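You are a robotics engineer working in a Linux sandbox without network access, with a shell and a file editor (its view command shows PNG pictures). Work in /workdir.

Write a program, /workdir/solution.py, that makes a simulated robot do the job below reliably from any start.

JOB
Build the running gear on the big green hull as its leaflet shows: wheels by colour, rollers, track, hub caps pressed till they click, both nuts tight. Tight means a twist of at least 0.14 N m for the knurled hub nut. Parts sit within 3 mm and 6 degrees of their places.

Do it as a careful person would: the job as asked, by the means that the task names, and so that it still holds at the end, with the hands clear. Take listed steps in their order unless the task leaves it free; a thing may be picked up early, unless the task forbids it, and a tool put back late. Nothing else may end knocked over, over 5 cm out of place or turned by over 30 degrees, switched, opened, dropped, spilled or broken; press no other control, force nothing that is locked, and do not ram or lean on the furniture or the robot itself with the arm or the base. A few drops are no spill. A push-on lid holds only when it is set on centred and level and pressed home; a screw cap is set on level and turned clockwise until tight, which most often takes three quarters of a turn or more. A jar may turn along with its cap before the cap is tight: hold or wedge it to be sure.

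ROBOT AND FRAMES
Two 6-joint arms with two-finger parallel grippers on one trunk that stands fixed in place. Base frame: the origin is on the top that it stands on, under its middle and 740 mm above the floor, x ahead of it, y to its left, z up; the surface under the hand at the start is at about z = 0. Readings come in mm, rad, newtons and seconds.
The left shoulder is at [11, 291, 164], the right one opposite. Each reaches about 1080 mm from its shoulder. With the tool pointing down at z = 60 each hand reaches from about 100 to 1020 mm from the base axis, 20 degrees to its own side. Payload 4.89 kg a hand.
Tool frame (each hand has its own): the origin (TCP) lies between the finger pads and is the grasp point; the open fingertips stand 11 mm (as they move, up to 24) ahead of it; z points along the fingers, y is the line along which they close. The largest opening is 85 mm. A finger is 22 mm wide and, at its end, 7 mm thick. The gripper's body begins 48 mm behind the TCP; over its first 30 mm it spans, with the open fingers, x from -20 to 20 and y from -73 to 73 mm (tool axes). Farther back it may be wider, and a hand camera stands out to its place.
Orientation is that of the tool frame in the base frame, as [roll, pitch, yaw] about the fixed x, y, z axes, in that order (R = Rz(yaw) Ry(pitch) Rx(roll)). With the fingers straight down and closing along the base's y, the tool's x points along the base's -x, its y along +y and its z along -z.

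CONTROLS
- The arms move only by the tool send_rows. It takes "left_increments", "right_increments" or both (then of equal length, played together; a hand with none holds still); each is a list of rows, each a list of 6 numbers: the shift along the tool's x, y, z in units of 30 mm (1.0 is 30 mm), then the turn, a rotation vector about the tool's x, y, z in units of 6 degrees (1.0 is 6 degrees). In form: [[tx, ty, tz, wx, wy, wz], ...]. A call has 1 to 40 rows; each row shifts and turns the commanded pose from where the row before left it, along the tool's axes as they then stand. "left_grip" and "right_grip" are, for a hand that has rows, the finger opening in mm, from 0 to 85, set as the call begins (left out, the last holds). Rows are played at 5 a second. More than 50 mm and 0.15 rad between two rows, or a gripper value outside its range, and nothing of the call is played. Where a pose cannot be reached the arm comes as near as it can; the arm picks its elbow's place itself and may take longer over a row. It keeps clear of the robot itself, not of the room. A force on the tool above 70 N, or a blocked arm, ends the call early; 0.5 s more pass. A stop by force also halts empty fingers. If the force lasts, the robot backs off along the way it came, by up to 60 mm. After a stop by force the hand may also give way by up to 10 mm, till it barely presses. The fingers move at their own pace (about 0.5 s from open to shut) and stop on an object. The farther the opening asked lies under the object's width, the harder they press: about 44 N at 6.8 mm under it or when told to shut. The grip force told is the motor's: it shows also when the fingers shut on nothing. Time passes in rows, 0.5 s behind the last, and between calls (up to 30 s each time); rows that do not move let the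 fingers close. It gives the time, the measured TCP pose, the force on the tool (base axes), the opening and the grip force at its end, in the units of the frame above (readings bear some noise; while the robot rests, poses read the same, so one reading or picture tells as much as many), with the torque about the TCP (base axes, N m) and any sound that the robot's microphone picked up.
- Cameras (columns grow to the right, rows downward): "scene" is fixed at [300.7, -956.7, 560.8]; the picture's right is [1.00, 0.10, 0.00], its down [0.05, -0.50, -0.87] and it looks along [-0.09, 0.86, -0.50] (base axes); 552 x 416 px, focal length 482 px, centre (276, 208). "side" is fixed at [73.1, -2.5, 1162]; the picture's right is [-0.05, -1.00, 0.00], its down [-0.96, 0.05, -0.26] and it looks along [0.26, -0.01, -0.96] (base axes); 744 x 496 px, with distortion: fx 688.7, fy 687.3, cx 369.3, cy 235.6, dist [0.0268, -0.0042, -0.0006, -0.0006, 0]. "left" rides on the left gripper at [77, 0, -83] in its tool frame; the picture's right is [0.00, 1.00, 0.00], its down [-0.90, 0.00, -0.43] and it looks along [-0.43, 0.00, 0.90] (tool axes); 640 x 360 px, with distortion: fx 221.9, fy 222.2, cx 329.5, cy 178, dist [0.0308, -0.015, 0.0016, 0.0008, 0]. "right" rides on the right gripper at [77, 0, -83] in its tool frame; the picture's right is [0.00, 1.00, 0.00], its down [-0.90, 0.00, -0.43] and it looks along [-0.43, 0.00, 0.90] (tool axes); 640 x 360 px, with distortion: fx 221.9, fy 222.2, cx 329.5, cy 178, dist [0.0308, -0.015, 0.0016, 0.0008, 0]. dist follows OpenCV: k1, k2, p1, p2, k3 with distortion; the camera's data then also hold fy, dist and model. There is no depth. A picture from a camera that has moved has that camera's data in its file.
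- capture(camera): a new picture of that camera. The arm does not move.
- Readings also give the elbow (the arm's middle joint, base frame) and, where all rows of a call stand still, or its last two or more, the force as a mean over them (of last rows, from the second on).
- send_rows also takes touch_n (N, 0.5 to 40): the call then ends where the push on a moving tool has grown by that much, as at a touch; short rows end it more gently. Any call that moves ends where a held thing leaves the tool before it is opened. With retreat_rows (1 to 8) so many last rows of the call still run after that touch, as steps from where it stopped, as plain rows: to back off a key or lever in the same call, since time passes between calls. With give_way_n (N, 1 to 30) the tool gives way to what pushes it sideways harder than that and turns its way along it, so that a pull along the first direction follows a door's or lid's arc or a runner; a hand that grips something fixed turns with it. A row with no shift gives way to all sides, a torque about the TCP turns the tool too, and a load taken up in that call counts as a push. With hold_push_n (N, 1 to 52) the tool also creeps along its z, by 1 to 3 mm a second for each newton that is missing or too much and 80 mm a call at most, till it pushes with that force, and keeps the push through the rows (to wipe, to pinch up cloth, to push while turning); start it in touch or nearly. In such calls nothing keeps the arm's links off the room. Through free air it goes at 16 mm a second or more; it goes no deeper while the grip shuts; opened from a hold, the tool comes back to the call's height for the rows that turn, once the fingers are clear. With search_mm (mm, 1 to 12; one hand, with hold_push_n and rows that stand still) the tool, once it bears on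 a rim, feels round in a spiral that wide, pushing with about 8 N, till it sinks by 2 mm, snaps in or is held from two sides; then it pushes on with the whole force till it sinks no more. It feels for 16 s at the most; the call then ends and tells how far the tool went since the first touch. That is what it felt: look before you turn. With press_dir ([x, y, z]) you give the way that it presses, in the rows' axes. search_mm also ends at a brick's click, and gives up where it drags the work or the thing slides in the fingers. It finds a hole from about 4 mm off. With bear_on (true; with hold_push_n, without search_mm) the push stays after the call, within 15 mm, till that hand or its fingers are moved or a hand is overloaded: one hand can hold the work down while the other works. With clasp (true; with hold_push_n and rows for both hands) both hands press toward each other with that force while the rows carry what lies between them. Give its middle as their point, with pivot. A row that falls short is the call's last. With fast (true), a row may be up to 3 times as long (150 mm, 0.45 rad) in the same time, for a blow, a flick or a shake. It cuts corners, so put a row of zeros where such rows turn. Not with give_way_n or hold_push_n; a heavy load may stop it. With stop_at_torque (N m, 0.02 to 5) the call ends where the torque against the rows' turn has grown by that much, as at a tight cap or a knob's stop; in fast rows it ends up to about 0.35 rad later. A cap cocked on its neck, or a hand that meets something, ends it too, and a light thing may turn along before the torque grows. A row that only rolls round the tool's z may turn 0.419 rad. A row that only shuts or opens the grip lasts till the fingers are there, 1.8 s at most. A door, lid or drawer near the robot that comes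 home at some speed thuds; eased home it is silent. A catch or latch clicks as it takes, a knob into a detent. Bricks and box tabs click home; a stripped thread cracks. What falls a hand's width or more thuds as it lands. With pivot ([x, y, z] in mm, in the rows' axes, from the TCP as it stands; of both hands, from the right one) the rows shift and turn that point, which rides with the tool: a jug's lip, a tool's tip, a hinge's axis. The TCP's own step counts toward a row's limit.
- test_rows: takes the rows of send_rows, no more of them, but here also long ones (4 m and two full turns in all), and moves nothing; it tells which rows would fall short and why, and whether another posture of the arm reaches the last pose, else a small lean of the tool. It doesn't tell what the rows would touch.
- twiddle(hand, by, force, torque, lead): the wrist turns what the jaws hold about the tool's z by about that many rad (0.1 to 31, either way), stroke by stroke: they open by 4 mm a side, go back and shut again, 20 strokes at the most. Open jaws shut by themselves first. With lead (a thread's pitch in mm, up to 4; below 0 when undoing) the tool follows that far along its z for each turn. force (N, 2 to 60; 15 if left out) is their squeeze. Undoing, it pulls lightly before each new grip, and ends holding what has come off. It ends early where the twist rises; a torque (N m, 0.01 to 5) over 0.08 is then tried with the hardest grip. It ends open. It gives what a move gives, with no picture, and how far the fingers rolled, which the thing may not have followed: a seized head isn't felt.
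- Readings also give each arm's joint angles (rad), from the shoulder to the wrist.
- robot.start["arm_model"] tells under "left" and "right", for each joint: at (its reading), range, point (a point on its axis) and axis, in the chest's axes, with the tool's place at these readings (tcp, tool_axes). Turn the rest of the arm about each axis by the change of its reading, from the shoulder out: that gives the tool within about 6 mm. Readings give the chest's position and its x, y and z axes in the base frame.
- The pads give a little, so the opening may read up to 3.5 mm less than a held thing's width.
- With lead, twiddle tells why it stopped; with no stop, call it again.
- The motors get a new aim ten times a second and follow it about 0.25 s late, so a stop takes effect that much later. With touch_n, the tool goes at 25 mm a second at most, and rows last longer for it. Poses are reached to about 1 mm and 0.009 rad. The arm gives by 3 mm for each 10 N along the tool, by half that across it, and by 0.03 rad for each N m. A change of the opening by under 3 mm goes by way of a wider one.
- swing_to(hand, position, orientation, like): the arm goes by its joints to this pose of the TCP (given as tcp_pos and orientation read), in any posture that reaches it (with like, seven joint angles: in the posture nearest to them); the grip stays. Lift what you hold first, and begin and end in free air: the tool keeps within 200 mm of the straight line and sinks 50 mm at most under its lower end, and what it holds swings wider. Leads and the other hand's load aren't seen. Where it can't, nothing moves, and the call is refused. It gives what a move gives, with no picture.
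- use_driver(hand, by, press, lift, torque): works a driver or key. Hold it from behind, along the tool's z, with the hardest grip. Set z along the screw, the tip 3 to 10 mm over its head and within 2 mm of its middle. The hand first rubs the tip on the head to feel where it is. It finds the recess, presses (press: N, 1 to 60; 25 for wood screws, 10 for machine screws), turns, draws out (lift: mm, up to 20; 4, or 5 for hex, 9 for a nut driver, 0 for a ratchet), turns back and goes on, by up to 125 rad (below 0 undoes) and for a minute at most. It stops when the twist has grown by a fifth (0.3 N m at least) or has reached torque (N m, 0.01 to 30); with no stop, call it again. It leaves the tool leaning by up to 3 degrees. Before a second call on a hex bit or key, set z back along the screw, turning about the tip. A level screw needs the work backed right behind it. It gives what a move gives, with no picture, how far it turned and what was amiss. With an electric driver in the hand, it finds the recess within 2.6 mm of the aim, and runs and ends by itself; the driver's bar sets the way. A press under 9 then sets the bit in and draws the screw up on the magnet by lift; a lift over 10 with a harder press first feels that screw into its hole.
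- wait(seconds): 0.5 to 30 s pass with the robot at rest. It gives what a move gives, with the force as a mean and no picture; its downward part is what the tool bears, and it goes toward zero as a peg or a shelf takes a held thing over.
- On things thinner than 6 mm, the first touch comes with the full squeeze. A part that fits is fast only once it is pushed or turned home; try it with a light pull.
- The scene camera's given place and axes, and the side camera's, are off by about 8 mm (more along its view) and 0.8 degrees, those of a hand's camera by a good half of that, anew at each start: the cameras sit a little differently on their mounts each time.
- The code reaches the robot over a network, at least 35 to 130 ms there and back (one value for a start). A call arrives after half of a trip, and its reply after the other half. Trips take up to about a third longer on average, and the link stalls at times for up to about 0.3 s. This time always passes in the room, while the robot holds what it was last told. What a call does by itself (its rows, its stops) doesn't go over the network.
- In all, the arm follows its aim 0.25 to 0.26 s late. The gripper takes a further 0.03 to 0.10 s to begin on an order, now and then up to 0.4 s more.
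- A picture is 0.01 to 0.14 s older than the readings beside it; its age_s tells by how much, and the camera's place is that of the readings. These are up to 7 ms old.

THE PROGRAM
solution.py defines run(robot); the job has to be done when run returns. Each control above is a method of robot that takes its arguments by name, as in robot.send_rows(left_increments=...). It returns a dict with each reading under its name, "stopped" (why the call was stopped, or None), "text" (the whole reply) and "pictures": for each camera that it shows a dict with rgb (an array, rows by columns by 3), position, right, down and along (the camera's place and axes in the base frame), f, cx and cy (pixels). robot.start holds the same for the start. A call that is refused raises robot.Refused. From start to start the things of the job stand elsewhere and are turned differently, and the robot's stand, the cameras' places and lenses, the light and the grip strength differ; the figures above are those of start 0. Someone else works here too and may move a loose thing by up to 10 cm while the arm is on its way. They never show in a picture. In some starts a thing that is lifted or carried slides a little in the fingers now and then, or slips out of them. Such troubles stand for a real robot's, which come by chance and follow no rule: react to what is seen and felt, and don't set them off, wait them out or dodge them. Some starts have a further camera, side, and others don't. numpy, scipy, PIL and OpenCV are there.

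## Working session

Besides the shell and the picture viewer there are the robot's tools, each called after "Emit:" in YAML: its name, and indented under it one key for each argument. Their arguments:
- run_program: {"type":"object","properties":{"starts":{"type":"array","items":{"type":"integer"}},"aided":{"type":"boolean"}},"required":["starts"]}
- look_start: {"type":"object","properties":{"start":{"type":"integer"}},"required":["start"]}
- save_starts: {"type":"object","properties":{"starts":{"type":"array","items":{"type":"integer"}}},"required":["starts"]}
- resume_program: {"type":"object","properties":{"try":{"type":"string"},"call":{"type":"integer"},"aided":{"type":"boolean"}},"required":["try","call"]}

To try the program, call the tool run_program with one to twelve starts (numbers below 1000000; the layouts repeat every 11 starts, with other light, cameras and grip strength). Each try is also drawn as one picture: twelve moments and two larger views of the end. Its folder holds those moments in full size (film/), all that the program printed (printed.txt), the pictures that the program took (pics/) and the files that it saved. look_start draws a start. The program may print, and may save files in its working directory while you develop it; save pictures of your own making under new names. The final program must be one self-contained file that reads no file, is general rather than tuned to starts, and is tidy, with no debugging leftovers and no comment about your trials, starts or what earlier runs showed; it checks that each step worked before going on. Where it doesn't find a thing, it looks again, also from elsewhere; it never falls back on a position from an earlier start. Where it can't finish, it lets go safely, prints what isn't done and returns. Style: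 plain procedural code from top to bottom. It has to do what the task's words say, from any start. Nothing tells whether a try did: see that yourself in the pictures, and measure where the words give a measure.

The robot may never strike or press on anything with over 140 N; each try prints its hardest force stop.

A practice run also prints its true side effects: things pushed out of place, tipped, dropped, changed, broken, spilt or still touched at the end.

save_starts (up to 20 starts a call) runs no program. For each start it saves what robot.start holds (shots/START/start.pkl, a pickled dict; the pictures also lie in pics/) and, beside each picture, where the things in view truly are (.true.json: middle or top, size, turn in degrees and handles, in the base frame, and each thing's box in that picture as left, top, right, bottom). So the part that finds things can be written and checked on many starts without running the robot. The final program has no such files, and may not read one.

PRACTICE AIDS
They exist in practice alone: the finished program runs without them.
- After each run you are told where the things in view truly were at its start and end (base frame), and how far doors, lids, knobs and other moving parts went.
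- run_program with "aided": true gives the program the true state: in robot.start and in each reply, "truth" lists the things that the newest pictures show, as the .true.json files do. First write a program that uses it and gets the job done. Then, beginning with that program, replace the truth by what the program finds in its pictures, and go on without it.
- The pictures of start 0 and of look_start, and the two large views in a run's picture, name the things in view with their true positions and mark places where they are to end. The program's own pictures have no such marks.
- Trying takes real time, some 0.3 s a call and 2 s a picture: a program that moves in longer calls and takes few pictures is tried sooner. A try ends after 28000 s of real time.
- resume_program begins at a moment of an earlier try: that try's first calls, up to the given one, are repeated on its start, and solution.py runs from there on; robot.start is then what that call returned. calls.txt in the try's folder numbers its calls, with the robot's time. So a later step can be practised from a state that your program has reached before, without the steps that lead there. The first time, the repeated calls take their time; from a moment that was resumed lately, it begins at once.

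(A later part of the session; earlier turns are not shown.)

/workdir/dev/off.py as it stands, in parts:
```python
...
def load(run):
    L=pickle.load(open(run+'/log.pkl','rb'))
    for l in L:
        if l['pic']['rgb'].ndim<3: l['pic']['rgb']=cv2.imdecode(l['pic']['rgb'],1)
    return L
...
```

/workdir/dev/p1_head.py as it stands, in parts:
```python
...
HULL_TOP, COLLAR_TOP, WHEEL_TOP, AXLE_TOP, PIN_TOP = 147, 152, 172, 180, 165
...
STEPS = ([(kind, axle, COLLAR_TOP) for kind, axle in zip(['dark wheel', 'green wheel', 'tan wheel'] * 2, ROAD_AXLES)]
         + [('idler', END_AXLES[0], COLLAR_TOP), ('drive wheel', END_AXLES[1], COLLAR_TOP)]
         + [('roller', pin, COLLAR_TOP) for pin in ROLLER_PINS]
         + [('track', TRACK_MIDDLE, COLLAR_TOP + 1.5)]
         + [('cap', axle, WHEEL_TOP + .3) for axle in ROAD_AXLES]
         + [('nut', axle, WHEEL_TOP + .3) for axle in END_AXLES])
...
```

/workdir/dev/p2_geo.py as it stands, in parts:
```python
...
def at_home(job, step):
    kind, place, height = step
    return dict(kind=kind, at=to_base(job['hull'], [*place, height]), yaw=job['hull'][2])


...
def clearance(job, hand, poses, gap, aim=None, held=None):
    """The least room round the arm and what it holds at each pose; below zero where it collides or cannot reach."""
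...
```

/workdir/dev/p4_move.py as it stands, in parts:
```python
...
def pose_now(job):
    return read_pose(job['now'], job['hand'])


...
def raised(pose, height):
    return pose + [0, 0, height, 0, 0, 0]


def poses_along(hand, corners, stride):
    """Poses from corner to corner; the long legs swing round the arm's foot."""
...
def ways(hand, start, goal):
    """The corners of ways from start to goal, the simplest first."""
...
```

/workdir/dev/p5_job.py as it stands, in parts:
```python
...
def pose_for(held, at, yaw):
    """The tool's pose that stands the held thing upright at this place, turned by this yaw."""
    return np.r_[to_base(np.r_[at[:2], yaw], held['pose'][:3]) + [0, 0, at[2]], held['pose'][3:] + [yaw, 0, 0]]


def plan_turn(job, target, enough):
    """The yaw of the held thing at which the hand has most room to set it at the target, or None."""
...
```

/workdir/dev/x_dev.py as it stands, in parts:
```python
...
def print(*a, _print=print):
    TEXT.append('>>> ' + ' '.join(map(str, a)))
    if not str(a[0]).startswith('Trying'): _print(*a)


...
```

```bash
cd /workdir && sed -n 331,800p dev/p5_job.py
```

```text
    return yaws[merit.argmax()] if room[merit.argmax()] > enough else None


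def free_spots(job):
    """Places for the held thing on the open table, where the right hand can grip it easily; the nearest first."""
    held, yaw = job['held'], 0
    if held['kind'] == 'track':
        yaw = job['bench'][2] + 180 * round((pose_now(job)[3] - held['pose'][3]) / 180)
    else:
        held = dict(held, pose=np.array([0, 0, 30, 0, 0, 0.]))
    places = to_base(job['bench'], all_of(np.arange(-260, -80, 20), np.arange(-380, 400, 20), [0]))
    poses = np.array([pose_for(held, at, yaw) for at in places])
    room = clearance(job, 'right', poses, 85, held=held)
    merit = np.minimum(room, 22) - np.linalg.norm(poses[:, :2] - pose_now(job)[:2], axis=1) / 50
    return [dict(kind=held['kind'], at=places[k], yaw=yaw, match=.8, range=200)
            for k in np.argsort(-merit)[:60] if room[k] > 8]


def foot_height(job):
    return pose_now(job)[2] - job['held']['pose'][2]


def lower(job, depth, touch, stride=5):
    """Goes straight down until the push has grown by touch newtons.  Returns whether it did."""
    return bool(glide(job, raised(pose_now(job), -depth), stride, touch_n=touch))


def let_go(job):
    """Opens the fingers a little and draws the hand straight up."""
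    job['held'], job['exit'] = None, raised(pose_now(job), 45)
    set_grip(job, gap_now(job) + RELEASE)
    back_out(job)


def put_down(job):
    """Stands the held thing on the open table."""
    held = job['held']
    for spot in free_spots(job):
        yaw = plan_turn(job, spot, 6)
        if yaw is not None and travel(job, raised(pose_for(held, spot['at'], yaw), 40)):
            job['exit'] = pose_now(job)
            if not lower(job, 50, 3):
                raise Trouble('the %s did not meet the table' % held['kind'])
            dev(job, 'put', foot=foot_height(job), at=spot['at'])
            let_go(job)
            job['loose'].append(spot)
            return
    raise Trouble('there is no room to put the %s down' % held['kind'])


def check_over_hull(job):
    """Measures the hull and the thing in the fingers in one picture."""
    view, held = look(job), job['held']
    hull, share = fit_hull(job, [view], (3, 1.5, 1.5))
    view = mounted(dict(view, arms=view['arms'][:-1]), view['mount'])
    pose, met = fit_held(held, view, [1, .3, .3, .2 if held['kind'] == 'track' else .001, .3, .001], (3, 1.5, 1.5))
    dev(job, 'over', dhull=hull - job['hull'], share=share, dheld=pose - held['pose'], met=met)
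    if share > .35:
        job['hull'] = hull
    if met > .5 and held['kind'] != 'track':
        held['pose'] = pose


def push(job, force, rows, **options):
    """Presses straight down with a steady force."""
    return play(job, rows, hold_push_n=force, press_dir=(-tool_axes(pose_now(job))[2]).tolist(), **options)


def slide_on(job, home, tip):
    """Slides a wheel or a roller down its pin, feeling for the hole if it stands on the tip."""
    lower(job, foot_height(job) - home + 3, 9)
    dev(job, 'touch', foot=foot_height(job))
    if foot_height(job) > home + 2:
        push(job, 9, STILL * 8)
        dev(job, 'push', foot=foot_height(job))
    if foot_height(job) > tip - 4:
        push(job, 8, STILL * 2, search_mm=4)
        dev(job, 'search', foot=foot_height(job))
    if home + 2 < foot_height(job) < tip - 4:
        lower(job, foot_height(job) - home + 3, 9)
        dev(job, 'down', foot=foot_height(job))
    return foot_height(job) < home + 2


def lay_track(job, home):
    """Lowers the track round the wheels onto their flanges."""
    lower(job, foot_height(job) - home + 3, 4, 3)
    dev(job, 'touch', foot=foot_height(job))
    return foot_height(job) < home + 3


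def press_cap(job, home):
    job['heard'] = ''
    lower(job, foot_height(job) - home + 3, 4, 3)
    dev(job, 'touch', foot=foot_height(job))
    if foot_height(job) > home + 3:
        push(job, 8, STILL * 6)
        dev(job, 'push', foot=foot_height(job))
    if foot_height(job) > home + 3:
        push(job, 8, STILL * 2, search_mm=4)
        dev(job, 'search', foot=foot_height(job))
    for force in (18, 28):
        if 'snap' not in job['heard'] and foot_height(job) < home + 3.5:
            push(job, force, STILL * 5)
            dev(job, 'push', foot=foot_height(job))
    return 'snap' in job['heard']


def start_nut(job, home):
    """Turns the nut onto the thread and tries it with a light pull."""
    lower(job, foot_height(job) - home, 4, 3)
    dev(job, 'touch', foot=foot_height(job))
    axis = (-job['held']['pose'][:3] @ tool_axes(job['held']['pose'])).tolist()
    push(job, 4, [[0, 0, 0, 0, 0, 2.5]] * 14, pivot=axis)
    dev(job, 'turned', foot=foot_height(job))
    pose = pose_now(job)
    play(job, rows_along(np.array([pose, raised(pose, 4)])) + STILL * 3)
    dev(job, 'pull', foot=foot_height(job))
    return job['now'][job['hand'] + '_ft_force'][2] < -3.5


def tighten_nut(job, target):
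    glide(job, raised(pose_now(job), -2))
    height = pose_now(job)[2]
    job['held'] = None
    set_grip(job, WIDTH['nut'] + RELEASE)
    settle(job, np.r_[target['at'][:2], height, (NUT_YAW - 90) * MIRROR[job['hand']], 0, 0], .6)
    for _ in range(4):
        reply = act(job, 'twiddle', hand=job['hand'], by=30, force=15, torque=.2, lead=1)
        dev(job, 'twiddle', text=reply['text'][:400])
        if 'rose to the torque asked for' in reply['text']:
            return True
    return False


def fit_part(job, step):
    """Sets the held part on its place and lets go of it there."""
    kind, _, home = step
    held, tip = job['held'], PIN_TOP if kind == 'roller' else AXLE_TOP
    hover = AXLE_TOP - home + (35 if kind == 'track' else 15)
    yaw = plan_turn(job, at_home(job, step), .5)
    if not travel(job, raised(pose_for(held, at_home(job, step)['at'], yaw), hover)):
        raise Trouble('there is no way to the place of the %s' % kind)
    for _ in range(2 if kind == 'track' else 3):
        check_over_hull(job)
        target = at_home(job, step)
        yaw += wrap(target['yaw'] - yaw) if kind == 'track' else 0
        seat = pose_for(held, target['at'], yaw)
        job['exit'] = raised(seat, hover)
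        start = raised(seat, hover - 10 if kind == 'track' else tip + 5 - home)
        glide(job, start, 10)
        settle(job, start, .5)
        dev(job, 'set', miss=pose_now(job) - start)
        if kind == 'nut':
            done = start_nut(job, home) and tighten_nut(job, target)
        elif kind == 'cap':
            done = press_cap(job, home)
        elif kind == 'track':
            done = lay_track(job, home)
        else:
            done = slide_on(job, home, tip)
        if done:
            dev(job, 'done', miss=pose_now(job) - seat)
            let_go(job)
            return
        if not job['held']:
            break
        job['exit'] = raised(pose_now(job), seat[2] + hover - pose_now(job)[2])
        back_out(job)
        glide(job, raised(seat, hover))
    raise Trouble('the %s did not go on' % kind)


def can_fit(job, step):
    """Whether the part, as it is held, can be set on its place."""
    pitch, roll = abs(job['held']['pose'][4:])
    return roll == 0 and pitch < (2 if step[0] == 'nut' else 32) and plan_turn(job, at_home(job, step), 1) is not None


def recover(job):
    """Gets the hand clear and empty after something went wrong, and looks where it has been."""
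    back_out(job)
    if job['held']:
        put_down(job)
    else:
        set_grip(job, 45)
        note_parts(job, look(job))


def do_step(job, step):
    """Fits one part.  A part that can only be gripped awkwardly is first put down in the open."""
    troubled = False
    for _ in range(7):
        try:
            if troubled:
                recover(job)
            troubled = False
            pick_up(job, step[0])
            if can_fit(job, step):
                fit_part(job, step)
                job['fitted'].append(step)
                dev(job, 'left')
                return
            put_down(job)
        except Trouble as trouble:
            print('Trying again: %s.' % trouble)
            dev(job, 'trouble')
            troubled = True
    raise Trouble('the %s could not be fitted' % step[0])


def run(robot):
    job = dict(robot=robot, now=robot.start, hand='right', heard='', mounts={}, hull=None, bench=None, fitted=[],
               loose=[], held=None, exit=None, blocked=[])
    try:
        survey(job)
        for step in STEPS:
            do_step(job, step)
    except Trouble as trouble:
        print('Stopped: %s.' % trouble)
        recover(job)
    park(job, job['hand'])
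    left = [step[0] for step in STEPS if step not in job['fitted']]
    print('Not fitted: %s.' % ', '.join(left) if left else 'The running gear is built.')
```

```bash
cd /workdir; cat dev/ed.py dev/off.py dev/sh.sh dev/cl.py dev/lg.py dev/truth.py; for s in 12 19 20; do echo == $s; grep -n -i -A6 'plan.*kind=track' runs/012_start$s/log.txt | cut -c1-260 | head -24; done
```

```text
def sub(f,a,b):
    f='/workdir/dev/'+f;s=open(f).read();assert s.count(a)==1,(f,s.count(a),a);open(f,'w').write(s.replace(a,b))
def cut(f,start,end,new):
    f='/workdir/dev/'+f;s=open(f).read();i=s.index(start);j=s.index(end,i) if end else len(s);open(f,'w').write(s[:i]+new+s[j:])
H,G,V,MV,J,X='p1_head.py','p2_geo.py','p3_vis.py','p4_move.py','p5_job.py','x_dev.py'
import sys,time,pickle,glob; sys.path.insert(0,'/workdir/dev')
exec(''.join(open(f).read() for f in sorted(glob.glob('/workdir/dev/p[0-9]_*.py'))))
from truth import *
np.set_printoptions(precision=2,suppress=True,linewidth=170)
K={'road':'wheel','idle':'idler','toot':'drive wheel','retu':'roller','hub ':'cap','moul':'track'}
def load(run):
    L=pickle.load(open(run+'/log.pkl','rb'))
    for l in L:
        if l['pic']['rgb'].ndim<3: l['pic']['rgb']=cv2.imdecode(l['pic']['rgb'],1)
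    return L
def view_of(l,mount=None):
    h=l.get('hand','right');return dict(make_view(l['pic'],l['r'],h,l['job']['mounts'].get(h,np.zeros(6)) if mount is None else mount),tag=l['tag'])
def views_of(run,mount=None): return [view_of(l,mount) for l in load(run)]
def mkjob(i,loose=False):
    job=dict(hull=np.array([383.,Y[i],0]),bench=np.array([383.,Y[i],0]),fitted=[],loose=[],hand=None,held=None,blocked=[])
    if loose:
        col=iter(['dark wheel','green wheel','tan wheel']*2)
        job['loose']=[dict(kind=K[t['name'][:4]] if t['name'][:4]!='road' else next(col),at=np.r_[t['centre'][:2],0.],yaw=t['yaw']+90) for t in things(i)]
    return job
def draw(view,edges,sc=3):
    a=cv2.resize(view['rgb'][:,:,::-1],None,fx=sc,fy=sc,interpolation=2)
    for u in project(view,edges[:,:3]): cv2.circle(a,tuple(np.int32((u+.5)*sc)),1,(0,0,255),-1)
    return a[::-1,::-1].copy()
M=pickle.load(open('/workdir/dev/mounts.pkl','rb'))
#!/bin/bash
grep -v '   ! \| test: ' /workdir/runs/$1/log.txt | sed 's/ M\[[^]]*\]//; s/  */ /g; s/\[ /[/g' | cut -c1-${2:-170}
# cl.py run a b [text] : the calls a..b
import sys,pickle,numpy as np
exec(open('/workdir/dev/off.py').read());np.set_printoptions(precision=1)
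for n,name,k,r in pickle.load(open('/workdir/runs/%s/calls.pkl'%sys.argv[1],'rb')):
    if int(sys.argv[2])<=n<=int(sys.argv[3]):
        h='left' if 'left_increments' in k or k.get('hand')=='left' else 'right'
        print(n,len(k.get(h+'_increments',[])),{a:b for a,b in k.items() if 'incr' not in a and 'dir' not in a and a!='pivot'} or '',read_pose(r,h),r[h+'_ft_force'],r[h+'_finger_gap'],str(r['stopped'] or '')[:70],' | '.join(l for l in r['text'].split('\n') if not l.startswith(('left_','right_','time','chest','head','stopped','the right tool went')))[:int(sys.argv[4]) if len(sys.argv)>4 else 0])
import sys,pickle,cv2,numpy as np
# lg.py run cols scale crop(x0,x1,y0,y1 in rotated picture) idx-or-tag...
L=pickle.load(open(sys.argv[1]+'/log.pkl','rb'));cols=int(sys.argv[2]);sc=float(sys.argv[3]);x0,x1,y0,y1=map(int,sys.argv[4].split(','))
sel=[]
for a in sys.argv[5:]:
    if a.isdigit(): sel.append(int(a))
    elif a.replace(':','').isdigit(): sel+=list(range(*map(int,a.split(':'))))
    else: sel+=[i for i,l in enumerate(L) if a in l['tag']]
ims=[]
for i in sel:
    im=L[i]['pic']['rgb'];im=(im if im.ndim==3 else cv2.imdecode(im,1))[::-1,::-1,::-1];im=np.clip(im*(210/np.percentile(im,90)),0,255).astype(np.uint8)[y0:y1,x0:x1]
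    im=cv2.resize(im,None,fx=sc,fy=sc,interpolation=2);cv2.putText(im,'%d %s'%(i,L[i]['tag']),(4,16),0,.55,(0,255,255),1);ims.append(im)
while len(ims)%cols: ims.append(ims[0]*0)
cv2.imwrite('v/a.png',np.vstack([np.hstack(ims[i:i+cols]) for i in range(0,len(ims),cols)]))
import json,glob,numpy as np
Y={0:-115,1:-515,2:-65,3:-215,4:-215,5:-115,6:-115,7:-115,8:-515,9:-515,10:-115}
def things(i):
    out={}
    for f in glob.glob('/workdir/shots/%d/pics/*.true.json'%i):
        for t in json.load(open(f))['things']: out[(t['name'],*t['centre'])]=t
    return list(out.values())
if __name__=='__main__':
  for i in range(11):
    T=things(i);print('L',i,Y[i],' '.join('%s(%d,%d)'%(t['name'].split()[0][:3],t['centre'][0]-383,t['centre'][1]-Y[i]) for t in T))
  print({(t['name'],tuple(t['size'])) for i in range(11) for t in things(i)})
== 12
81:c296 t418 11  plan F[0.2, -0.8, -0.8] M[-0.05, -0.01, 0.0] g85.4 kind=track at=[ 240.  -512.3] ch=[-91.  30.   0.   0.   0.] room=13.18 len=60 hand=r 
82-c303 t432 11 track shut F[0.0, -0.6, -0.3] M[-0.01, 0.01, 0.03] g65.9 kind=track at=[ 240.  -512.3] ch=[-91.  30.   0.   0.   0.] room=13.18 len=60 hand=r 
83->>> Trying again: there is no way to the place of the track.
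84-c306 t436 11 track trouble F[-0.1, 0.1, -0.1] M[-0.01, -0.04, -0.02] g65.9  
85-c310 t442 11 track put F[0.2, -0.1, -0.3] M[-0.02, 0.02, -0.01] g65.9 foot=0.20 at=[ 263.1 -515.     0. ] 
86:c316 t450 11  plan F[-0.5, -0.5, -0.2] M[0.01, 0.0, 0.01] g84.7 kind=track at=[ 263.1 -515.1] ch=[-90.  10.   0.   0.   0.] room=13.25 len=60 hand=r 
87-c324 t463 11 track shut F[0.7, 0.4, -0.3] M[-0.03, -0.01, 0.02] g66.1 kind=track at=[ 263.1 -515.1] ch=[-90.  10.   0.   0.   0.] room=13.25 len=60 hand=r 
88->>> Trying again: there is no way to the place of the track.
89-c327 t466 11 track trouble F[-0.4, 0.2, -0.7] M[0.02, 0.02, 0.02] g66.1  
90-c331 t472 11 track put F[0.1, 0.7, 0.8] M[0.16, 0.02, 0.02] g66.1 foot=0.00 at=[ 263.1 -515.     0. ] 
91:c337 t480 11  plan F[0.2, 0.1, -0.2] M[-0.01, 0.01, -0.04] g85.1 kind=track at=[ 263.3 -516.3] ch=[-90.  10.   0.   0.   0.] room=13.25 len=60 hand=r 
92-c345 t494 11 track shut F[-0.6, -1.2, 0.6] M[0.06, -0.01, -0.01] g65.9 kind=track at=[ 263.3 -516.3] ch=[-90.  10.   0.   0.   0.] room=13.25 len=60 hand=r 
93->>> Trying again: there is no way to the place of the track.
94-c348 t497 11 track trouble F[-0.3, -0.4, -0.3] M[-0.02, 0.02, 0.01] g65.9  
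95->>> SKIP track
96-c352 t503 11 track put F[-0.3, -0.8, 2.0] M[0.34, 0.06, 0.03] g65.9 foot=0.10 at=[ 263.1 -515.     0. ] 
97-c354 t506 11  plan F[-0.1, -0.1, 0.2] M[0.01, -0.02, 0.01] g73.9 kind=cap at=[ 237.3 -742.3] ch=[0. 0. 0. 0. 0.] room=13.01 len=60 hand=r 
== 19
83:c334 t433 11  plan F[-0.6, 0.1, 0.7] M[0.01, -0.02, 0.02] g85.1 kind=track at=[ 273.2 -476.1] ch=[-91.  20.   0.   0.   0.] room=13.23 len=132 hand=r 
84-c349 t458 11 track shut F[-1.0, -0.2, 0.9] M[0.27, 0.03, 0.05] g66.1 kind=track at=[ 273.2 -476.1] ch=[-91.  20.   0.   0.   0.] room=13.23 len=132 hand=r 
85->>> Trying again: there is no way to the place of the track.
86-c352 t460 11 track trouble F[0.8, 0.3, -0.8] M[0.01, 0.02, 0.0] g66.1  
87-c356 t466 11 track put F[-0.2, -0.5, 1.0] M[-0.06, 0.06, 0.03] g66.1 foot=0.00 at=[ 262.6 -495.3    0. ] 
88:c362 t473 11  plan F[0.0, 0.8, 0.4] M[-0.01, 0.0, -0.05] g85.1 kind=track at=[ 263.1 -494.8] ch=[-90.  20.   0.   0.   0.] room=13.23 len=60 hand=r 
89-c372 t489 11 track shut F[-0.1, 0.4, 0.3] M[-0.2, -0.02, 0.0] g66.0 kind=track at=[ 263.1 -494.8] ch=[-90.  20.   0.   0.   0.] room=13.23 len=60 hand=r 
90->>> Trying again: there is no way to the place of the track.
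91-c375 t492 11 track trouble F[-0.5, -0.3, 0.1] M[0.03, 0.0, -0.01] g66.0  
92-c379 t498 11 track put F[0.4, 0.0, 0.0] M[0.0, 0.0, 0.01] g66.0 foot=0.10 at=[ 262.6 -495.3    0. ] 
93:c385 t505 11  plan F[0.1, -0.2, -0.1] M[0.0, -0.02, -0.02] g85.2 kind=track at=[ 262.8 -493.3] ch=[-90.  20.   0.   0.   0.] room=12.84 len=60 hand=r 
94-c394 t520 11 track shut F[0.0, -0.7, 2.2] M[0.36, 0.05, 0.06] g65.9 kind=track at=[ 262.8 -493.3] ch=[-90.  20.   0.   0.   0.] room=12.84 len=60 hand=r 
95->>> Trying again: there is no way to the place of the track.
96-c397 t523 11 track trouble F[0.2, -0.6, -1.0] M[-0.02, -0.03, -0.02] g65.9  
97->>> SKIP track
98-c401 t530 11 track put F[-0.4, 0.7, 4.3] M[0.33, 0.2, 0.14] g65.9 foot=0.20 at=[ 262.6 -495.3    0. ] 
99-c403 t532 11  plan F[0.3, -0.2, -0.3] M[0.01, -0.01, -0.03] g74.2 kind=cap at=[ 282.8 -735.9] ch=[0. 0. 0. 0. 0.] room=13.01 len=60 hand=r 
== 20
148:c438 t683 11  plan F[-0.2, 0.3, 0.1] M[0.0, 0.0, -0.02] g84.7 kind=track at=[ 232.2 -496.1] ch=[ 86. -20.   0.   0.   0.] room=13.23 len=60 hand=r 
149->>> Trying again: the fingers did not close on the track.
150-c449 t701 11  trouble F[0.1, -0.2, -0.4] M[0.0, 0.01, -0.01] g85.1  
151:c469 t727 11  plan F[-0.1, 0.1, 0.2] M[0.01, 0.02, 0.01] g85.3 kind=track at=[ 232.1 -496. ] ch=[ 86. -20.   0.   0.   0.] room=13.23 len=60 hand=r 
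152-c484 t749 11 track shut F[-0.1, 0.4, 0.8] M[0.0, -0.04, -0.01] g66.2 kind=track at=[ 232.1 -496. ] ch=[ 86. -20.   0.   0.   0.] room=13.23 len=60 hand=r 
153->>> Trying again: there is no way to the place of the track.
154-c487 t753 11 track trouble F[0.2, 0.2, -1.1] M[-0.04, -0.02, -0.02] g66.2  
155-c489 test: right hand would fall short: row 1 (row 1: the arm would meet the robot's body; short by 4.0 mm and 0.017 rad; no clear posture reaches the last pose from here; it does with the tool turned by [-0.192, 0.175, 0.07] rad about the base axes)
156-c492 t763 11 track put F[-0.2, -1.3, 2.6] M[0.17, 0.04, 0.09] g66.2 foot=-1.40 at=[ 247.9 -497.3    0. ] 
157:c498 t771 11  plan F[-0.6, 0.4, 0.5] M[0.01, -0.01, 0.01] g85.4 kind=track at=[ 248.4 -496.7] ch=[-89.  30.   0.   0.   0.] room=13.18 len=60 hand=r 
158-c507 t786 11 track shut F[0.7, 0.3, -0.3] M[-0.02, -0.02, 0.0] g66.3 kind=track at=[ 248.4 -496.7] ch=[-89.  30.   0.   0.   0.] room=13.18 len=60 hand=r 
159->>> Trying again: there is no way to the place of the track.
160-c510 t790 11 track trouble F[-0.7, 1.1, -3.3] M[-0.23, -0.06, 0.06] g66.3  
161->>> SKIP track
162-c514 t797 11 track put F[-0.3, -0.3, 0.6] M[0.2, -0.03, 0.0] g66.3 foot=-0.30 at=[ 227.8 -537.3    0. ] 
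163-c516 t799 11  plan F[-0.3, 0.1, 1.0] M[0.02, 0.02, 0.0] g74.4 kind=cap at=[ 349.3 -892.8] ch=[0. 0. 0. 0. 0.] room=13.01 len=60 hand=r 
```

```bash
cd /workdir && cat > dev/t30.py <<'E'
exec(open('/workdir/dev/off.py').read())
class R:
    Refused=Exception
    def test_rows(self,**k): return dict(text='every row is in reach')
for s in (12,19,20):
    L=load('runs/012_start%d'%s)
    for l in L:
        if l['tag']=='trouble' and l['job']['held'] and l['job']['held']['kind']=='track':
            job=dict(l['job'],now=l['r'],robot=R());held=job['held'];step=STEPS[11]
            yaw=plan_turn(job,at_home(job,step),.5)
            hover=AXLE_TOP-step[2]+35
            goal=raised(pose_for(held,at_home(job,step)['at'],yaw),hover)
            print(s,'start',pose_now(job),'goal',goal,'held',held['pose'],yaw)
            print('  room start',clearance(job,'right',pose_now(job),66,held=held),clearance(job,'right',pose_now(job),66),'goal',clearance(job,'right',goal,66,held=held),clearance(job,'right',goal,66))
            for k,c in enumerate(ways('right',pose_now(job),goal)):
                if k in (0,4,7):
                    p=poses_along('right',c,16);print('  ',k,clearance(job,'right',p,66,held=held).round())
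E
python3 dev/t30.py
```

```text
12 start [ 264.5  -538.5    93.4   -90.79   29.79   -0.09] goal [ 394.14 -516.63  241.1   -90.09   29.91    0.  ] held [  0.    -1.26  26.1  -90.    29.91  -0.  ] -0.09356182559814885
  room start [11.97] [30.21] goal [65.] [71.48]
   0 [ 12.   7.   5.   4.  -4.  -3.  -4.  -9. -11.  -7.   5.  13.  25.  65.]
   4 [ 12.  -2. -15. -27. -38. -45. -47. -43. -34. -23. -10.   4.  19.  34.  50.  61.  62.  64.  65.  65.]
   7 [ 12.  -2. -16. -28. -39. -46. -47. -42. -32. -20.  -7.   3.  10.  25.  38.  49.  61.  74.  87.  99.  99.  99.  91.  78.  65.]
12 start [ 263.4  -514.1    92.5   -90.39   10.2    -0.21] goal [ 394.14 -515.4   240.1   -90.09   10.2     0.  ] held [  0.    -0.03  25.1  -90.    10.2   -0.  ] -0.09356182559814885
  room start [13.16] [27.26] goal [65.] [71.41]
   0 [ 13.  10.  10.   7.   0.   2.   1.  -9. -11.  -9.   4.  13.  25.  65.]
   4 [ 13.  -0. -13. -25. -35. -42. -43. -39. -30. -19.  -4.  12.  30.  39.  61.  62.  63.  64.  65.  65.]
   7 [ 13.  -1. -14. -26. -36. -42. -43. -37. -28. -17.  -3.  10.  25.  33.  45.  58.  72.  87.  99.  99.  99.  99.  92.  78.  65.]
12 start [ 263.2  -516.6    91.9   -89.82    9.91    0.02] goal [ 394.14 -515.18  238.8   -90.09    9.97    0.  ] held [ -0.     0.19  23.8  -90.     9.97   0.  ] -0.09356182559814885
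  room start [12.18] [27.15] goal [65.] [70.13]
   0 [ 12.   9.   9.   6.  -0.   2.   1.  -8. -11.  -9.   4.  13.  25.  65.]
   4 [ 12.  -2. -15. -27. -37. -43. -44. -39. -31. -19.  -5.  12.  29.  47.  61.  62.  63.  64.  65.  65.]
   7 [ 12.  -2. -15. -27. -37. -44. -44. -38. -29. -17.  -3.  11.  25.  34.  45.  58.  72.  87.  99.  99.  99.  99.  92.  79.  65.]
19 start [ 271.9  -475.3    93.6   -91.31   19.71   -0.32] goal [ 393.02 -515.02  241.1   -89.99   19.71    0.  ] held [ -0.     0.64  26.1  -90.    19.71  -0.  ] 0.013170593182465606
  room start [15.22] [21.7] goal [65.] [71.72]
   0 [ 15.  11.   6.  -1.  -6.  -3.  -8. -12. -11.  -6.   2.  13.  25.  65.]
   4 [ 15.   2. -10. -22. -31. -37. -38. -34. -27. -16.  -3.  14.  32.  33.  61.  62.  64.  65.  65.]
   7 [ 15.   2. -11. -22. -31. -37. -38. -33. -25. -14.  -1.  12.  25.  34.  45.  59.  74.  89.  99.  99.  99.  91.  78.  65.]
19 start [ 287.7  -495.2    95.    -90.33   20.     -0.21] goal [ 393.02 -514.71  241.1   -89.99   20.      0.  ] held [ -0.     0.95  26.1  -90.    20.    -0.  ] 0.013170593182465606
  room start [9.52] [9.52] goal [65.] [71.71]
   0 [ 10.   3.  -5.  -7.  -3.  -9. -12. -15.  -4.  -0.  11.  25.  65.]
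   4 [ 10.  11.   0.  -9. -16. -21. -21. -19. -13.  -4.  13.  31.  32.  60.  62.  63.  65.  65.]
   7 [ 10.  11.  -0. -10. -17. -21. -21. -18. -11.  -2.   9.  21.  34.  45.  59.  74.  89.  99.  99.  99.  91.  78.  65.]
19 start [ 285.   -492.9    93.1   -90.39   19.88   -0.09] goal [ 393.02 -514.36  240.5   -89.99   20.      0.  ] held [ -0.    1.3  25.5 -90.   20.    0. ] 0.013170593182465606
  room start [13.05] [13.05] goal [65.] [71.11]
   0 [ 13.   4.  -4.  -8.  -3.  -9. -11. -16.  -5.  -0.  11.  24.  65.]
   4 [ 13.  10.  -2. -11. -19. -24. -25. -22. -16.  -7.  11.  29.  33.  60.  62.  63.  65.  65.]
   7 [ 13.   9.  -2. -12. -20. -24. -25. -21. -14.  -5.   6.  19.  32.  44.  57.  72.  88.  99.  99.  99.  91.  78.  65.]
20 start [ 258.5  -469.3    94.9    85.4   -20.      0.03] goal [ 393.89 -512.64  241.4    89.97  -20.11    0.  ] held [  0.     1.23  26.4   90.   -20.11  -0.  ] -0.032489956635864625
  room start [9.71] [20.13] goal [65.] [72.01]
   0 [ 10.   5.   3.   5.   1.   4.  -4. -10. -11.  -8.   3.  13.  25.  65.]
   4 [ 10.  -4. -17. -30. -41. -48. -50. -45. -36. -24. -12.   3.  19.  36.  53.  61.  62.  64.  65.  65.]
   7 [ 10.  -5. -18. -31. -42. -49. -50. -44. -34. -21.  -8.   6.  15.  28.  37.  49.  62.  76.  91.  99.  99.  99.  91.  78.  65.]
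20 start [ 223.5  -522.9    91.2   -89.47   29.62   -0.09] goal [ 393.89 -515.78  239.7   -90.03   29.97    0.  ] held [  0.    -1.91  24.7  -90.    29.97  -0.  ] -0.032489956635864625
  room start [9.03] [23.89] goal [65.] [70.08]
   0 [  9.  -3. -13. -20. -23. -20. -14.  -4.   7.  -1.  -4.  -4.   7.  16.  26.  65.]
   4 [  9.  -6. -20. -35. -47. -57. -60. -54. -57. -62. -44. -29. -20.  -6.   9.  26.  43.  61.  63.  64.  65.  65.]
   7 [  9.  -6. -21. -35. -48. -58. -60. -52. -60. -59. -45. -47. -45. -27.  -7.  12.  29.  42.  54.  68.  83.  99.  99.  99.  92.  78.  65.]
```

```bash
cd /workdir && cat dev/t26.py; grep -h -B3 -A6 'slipped' runs/012_start*/log.txt | cut -c1-200; grep -c . runs/012_start*/log.txt; grep -h 'over F' runs/012_start*/log.txt | wc -l
```

```text
exec(open('/workdir/dev/off.py').read())
from multiprocessing import Pool
def one(s):
    i=s%11;L=load('/workdir/runs/012_start%d'%s);T=mkjob(i,1)['loose'];out=[]
    jb=[l['job'] for l in L if l['tag']=='confirm'][0]
    T+=[t for t in jb['loose'] if t['kind'] in('nut','cap') and min(np.linalg.norm(t['at']-u['at']) for u in T)>10]
    for k,l in enumerate(L):
        if l['tag'] not in('confirm','calibration_tour','search_table','recover','inspect_track'): continue
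        job=l['job'] if l['job']['bench'] is not None and l['job']['mounts'] else jb
        v=view_of(l,job['mounts'].get(l['hand'],np.zeros(6)));plan=table_plan(job,v)
        if plan is None: continue
        known=[t for t in job['loose']]
        for t in T:
            if t['kind']=='track' or not any(np.linalg.norm(t['at']-u['at'])<6 for u in known): continue
            sh=SHAPE_OF[t['kind']];c=plan_cells(plan,t['at']+[0,0,8])
            if not(5<c[0]<plan['free'].shape[1]-5 and 5<c[1]<plan['free'].shape[0]-5) or not plan['free'][int(c[1]),int(c[0])]: continue
            m,at=match_shape(plan,sh,t['at'][:2])
            if m>.55 and np.linalg.norm(at-t['at'])<5:
                d=v['place']-at;tint=top_tint(plan,sh,at);out.append((s,k,t['kind'],m,np.degrees(np.arctan2(np.hypot(*d[:2]),d[2])),tint,name_by_colour(sh,tint)))
    return out
if __name__=='__main__':
    D=sum(Pool(2).map(one,range(11,22),1),[]);pickle.dump(D,open('/workdir/dev/tints.pkl','wb'))
    from collections import Counter
    print(Counter((d[2],d[6]) for d in D))
c467 t671 10  plan F[-0.4, 0.1, -0.7] M[0.02, 0.01, 0.0] g85.3 kind=track at=[ 280.5 -114.2] ch=[88.  0.  0.  0.  0.] room=11.47 len=132 hand=r 
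c480 t695 10 track shut F[0.2, -0.5, 0.4] M[0.02, -0.04, 0.0] g65.9 kind=track at=[ 280.5 -114.2] ch=[88.  0.  0.  0.  0.] room=11.47 len=132 hand=r 
c483   ! stopped in row 6 (right hand): the held thing left the tool; the commanded pose is now the measured one {}
>>> Trying again: the track slipped out of the fingers.
c483 t699 10  trouble F[0.2, -0.5, -0.2] M[-0.01, -0.01, 0.01] g0.0  
c500 t722 10  plan F[0.0, -0.3, -0.4] M[0.01, 0.04, 0.02] g85.2 kind=track at=[ 279.1 -114.6] ch=[88.  0.  0.  0.  0.] room=12.54 len=132 hand=r 
c509 t741 10 track shut F[-0.2, -0.5, 0.7] M[0.06, -0.04, 0.0] g66.1 kind=track at=[ 279.1 -114.6] ch=[88.  0.  0.  0.  0.] room=12.54 len=132 hand=r 
c515 t746 10 track over F[-0.2, 0.1, -1.1] M[-0.02, 0.0, -0.01] g66.1 dhull=[-0.6  0.7 -0.2] share=0.64 dheld=[ 0.2 -0.  -0.5  0.1  0.1 -0. ] met=0.78 
c520 t752 10 track set F[-0.2, -0.3, 0.1] M[-0.03, 0.0, 0.01] g66.1 miss=[-0.3  0.2  0.5  0.3  0.1 -0.3] 
c521 t757 10 track touch F[-0.4, -0.4, -0.8] M[0.06, 0.02, -0.03] g66.1 foot=154.70 
runs/012_start11/log.txt:186
runs/012_start12/log.txt:185
runs/012_start13/log.txt:198
runs/012_start14/log.txt:180
runs/012_start15/log.txt:183
runs/012_start16/log.txt:182
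runs/012_start17/log.txt:200
runs/012_start18/log.txt:199
runs/012_start19/log.txt:188
runs/012_start20/log.txt:252
runs/012_start21/log.txt:185
213
```

```bash
cd /workdir && cat > dev/t31.py <<'E'
import pickle,numpy as np,cv2
D=pickle.load(open('/workdir/dev/tints.pkl','rb'))
C={'dark wheel':(80,80,80),'green wheel':(0,160,0),'tan wheel':(0,180,220),'idler':(255,80,0),'drive wheel':(0,0,255),'roller':(200,0,200),'cap':(200,200,0),'nut':(0,100,150)}
a=np.full((900,1400,3),255,np.uint8)
for s,k,kind,m,ang,t,nm in D:
    sh,w,g=t.mean(),t[0]-t[2],t[1]-(t[0]+t[2])/2
    cv2.circle(a,(int(450+w*400),int(200-g*400)),3 if m>.7 else 1,C[kind],-1 if ang>12 else 1)
    cv2.circle(a,(int(450+w*400),int(620-sh*200)),3 if m>.7 else 1,C[kind],-1 if ang>12 else 1)
for x in np.arange(-1,2.3,.2): cv2.putText(a,'%.1f'%x,(int(440+x*400),440),0,.4,(0,0,0))
for y in np.arange(-.5,.5,.1): cv2.putText(a,'%.1f'%y,(0,int(204-y*400)),0,.4,(0,0,0))
for y in np.arange(-1.4,.8,.2): cv2.putText(a,'%.1f'%y,(0,int(624-y*200)),0,.4,(0,0,0))
cv2.imwrite('/workdir/v/a.png',a)
E
python3 dev/t31.py; python3 dev/cl.py 012_start20 478 484
```

```text
478 3  [ 230.9 -515.8   81.7   85.8  -20.2    0.3] [-0.4, -0.2, 0.7] 85.3  
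479 8 {'touch_n': 6} [ 233.2 -501.5   43.4   86.   -20.1   -0.2] [-0.1, -0.1, 0.6] 85.3  
480 3  [ 233.2 -501.6   43.4   86.   -20.1   -0.2] [0.7, 0.4, -0.8] 85.3  
481 3  [ 233.2 -501.5   43.4   86.   -20.1   -0.2] [-0.2, 0.8, -0.6] 85.3  
482 3  [ 232.6 -494.9   26.4   85.5  -20.1   -0.2] [-0.6, 0.3, 0.9] 85.3  
483 3  [ 232.6 -494.8   26.4   85.5  -20.1   -0.2] [-0.3, 0.4, 1.8] 85.3  
484 2 {'right_grip': 0.0} [ 232.7 -494.9   25.3   85.5  -20.2   -0.1] [-0.1, 0.4, 0.8] 66.2  
```

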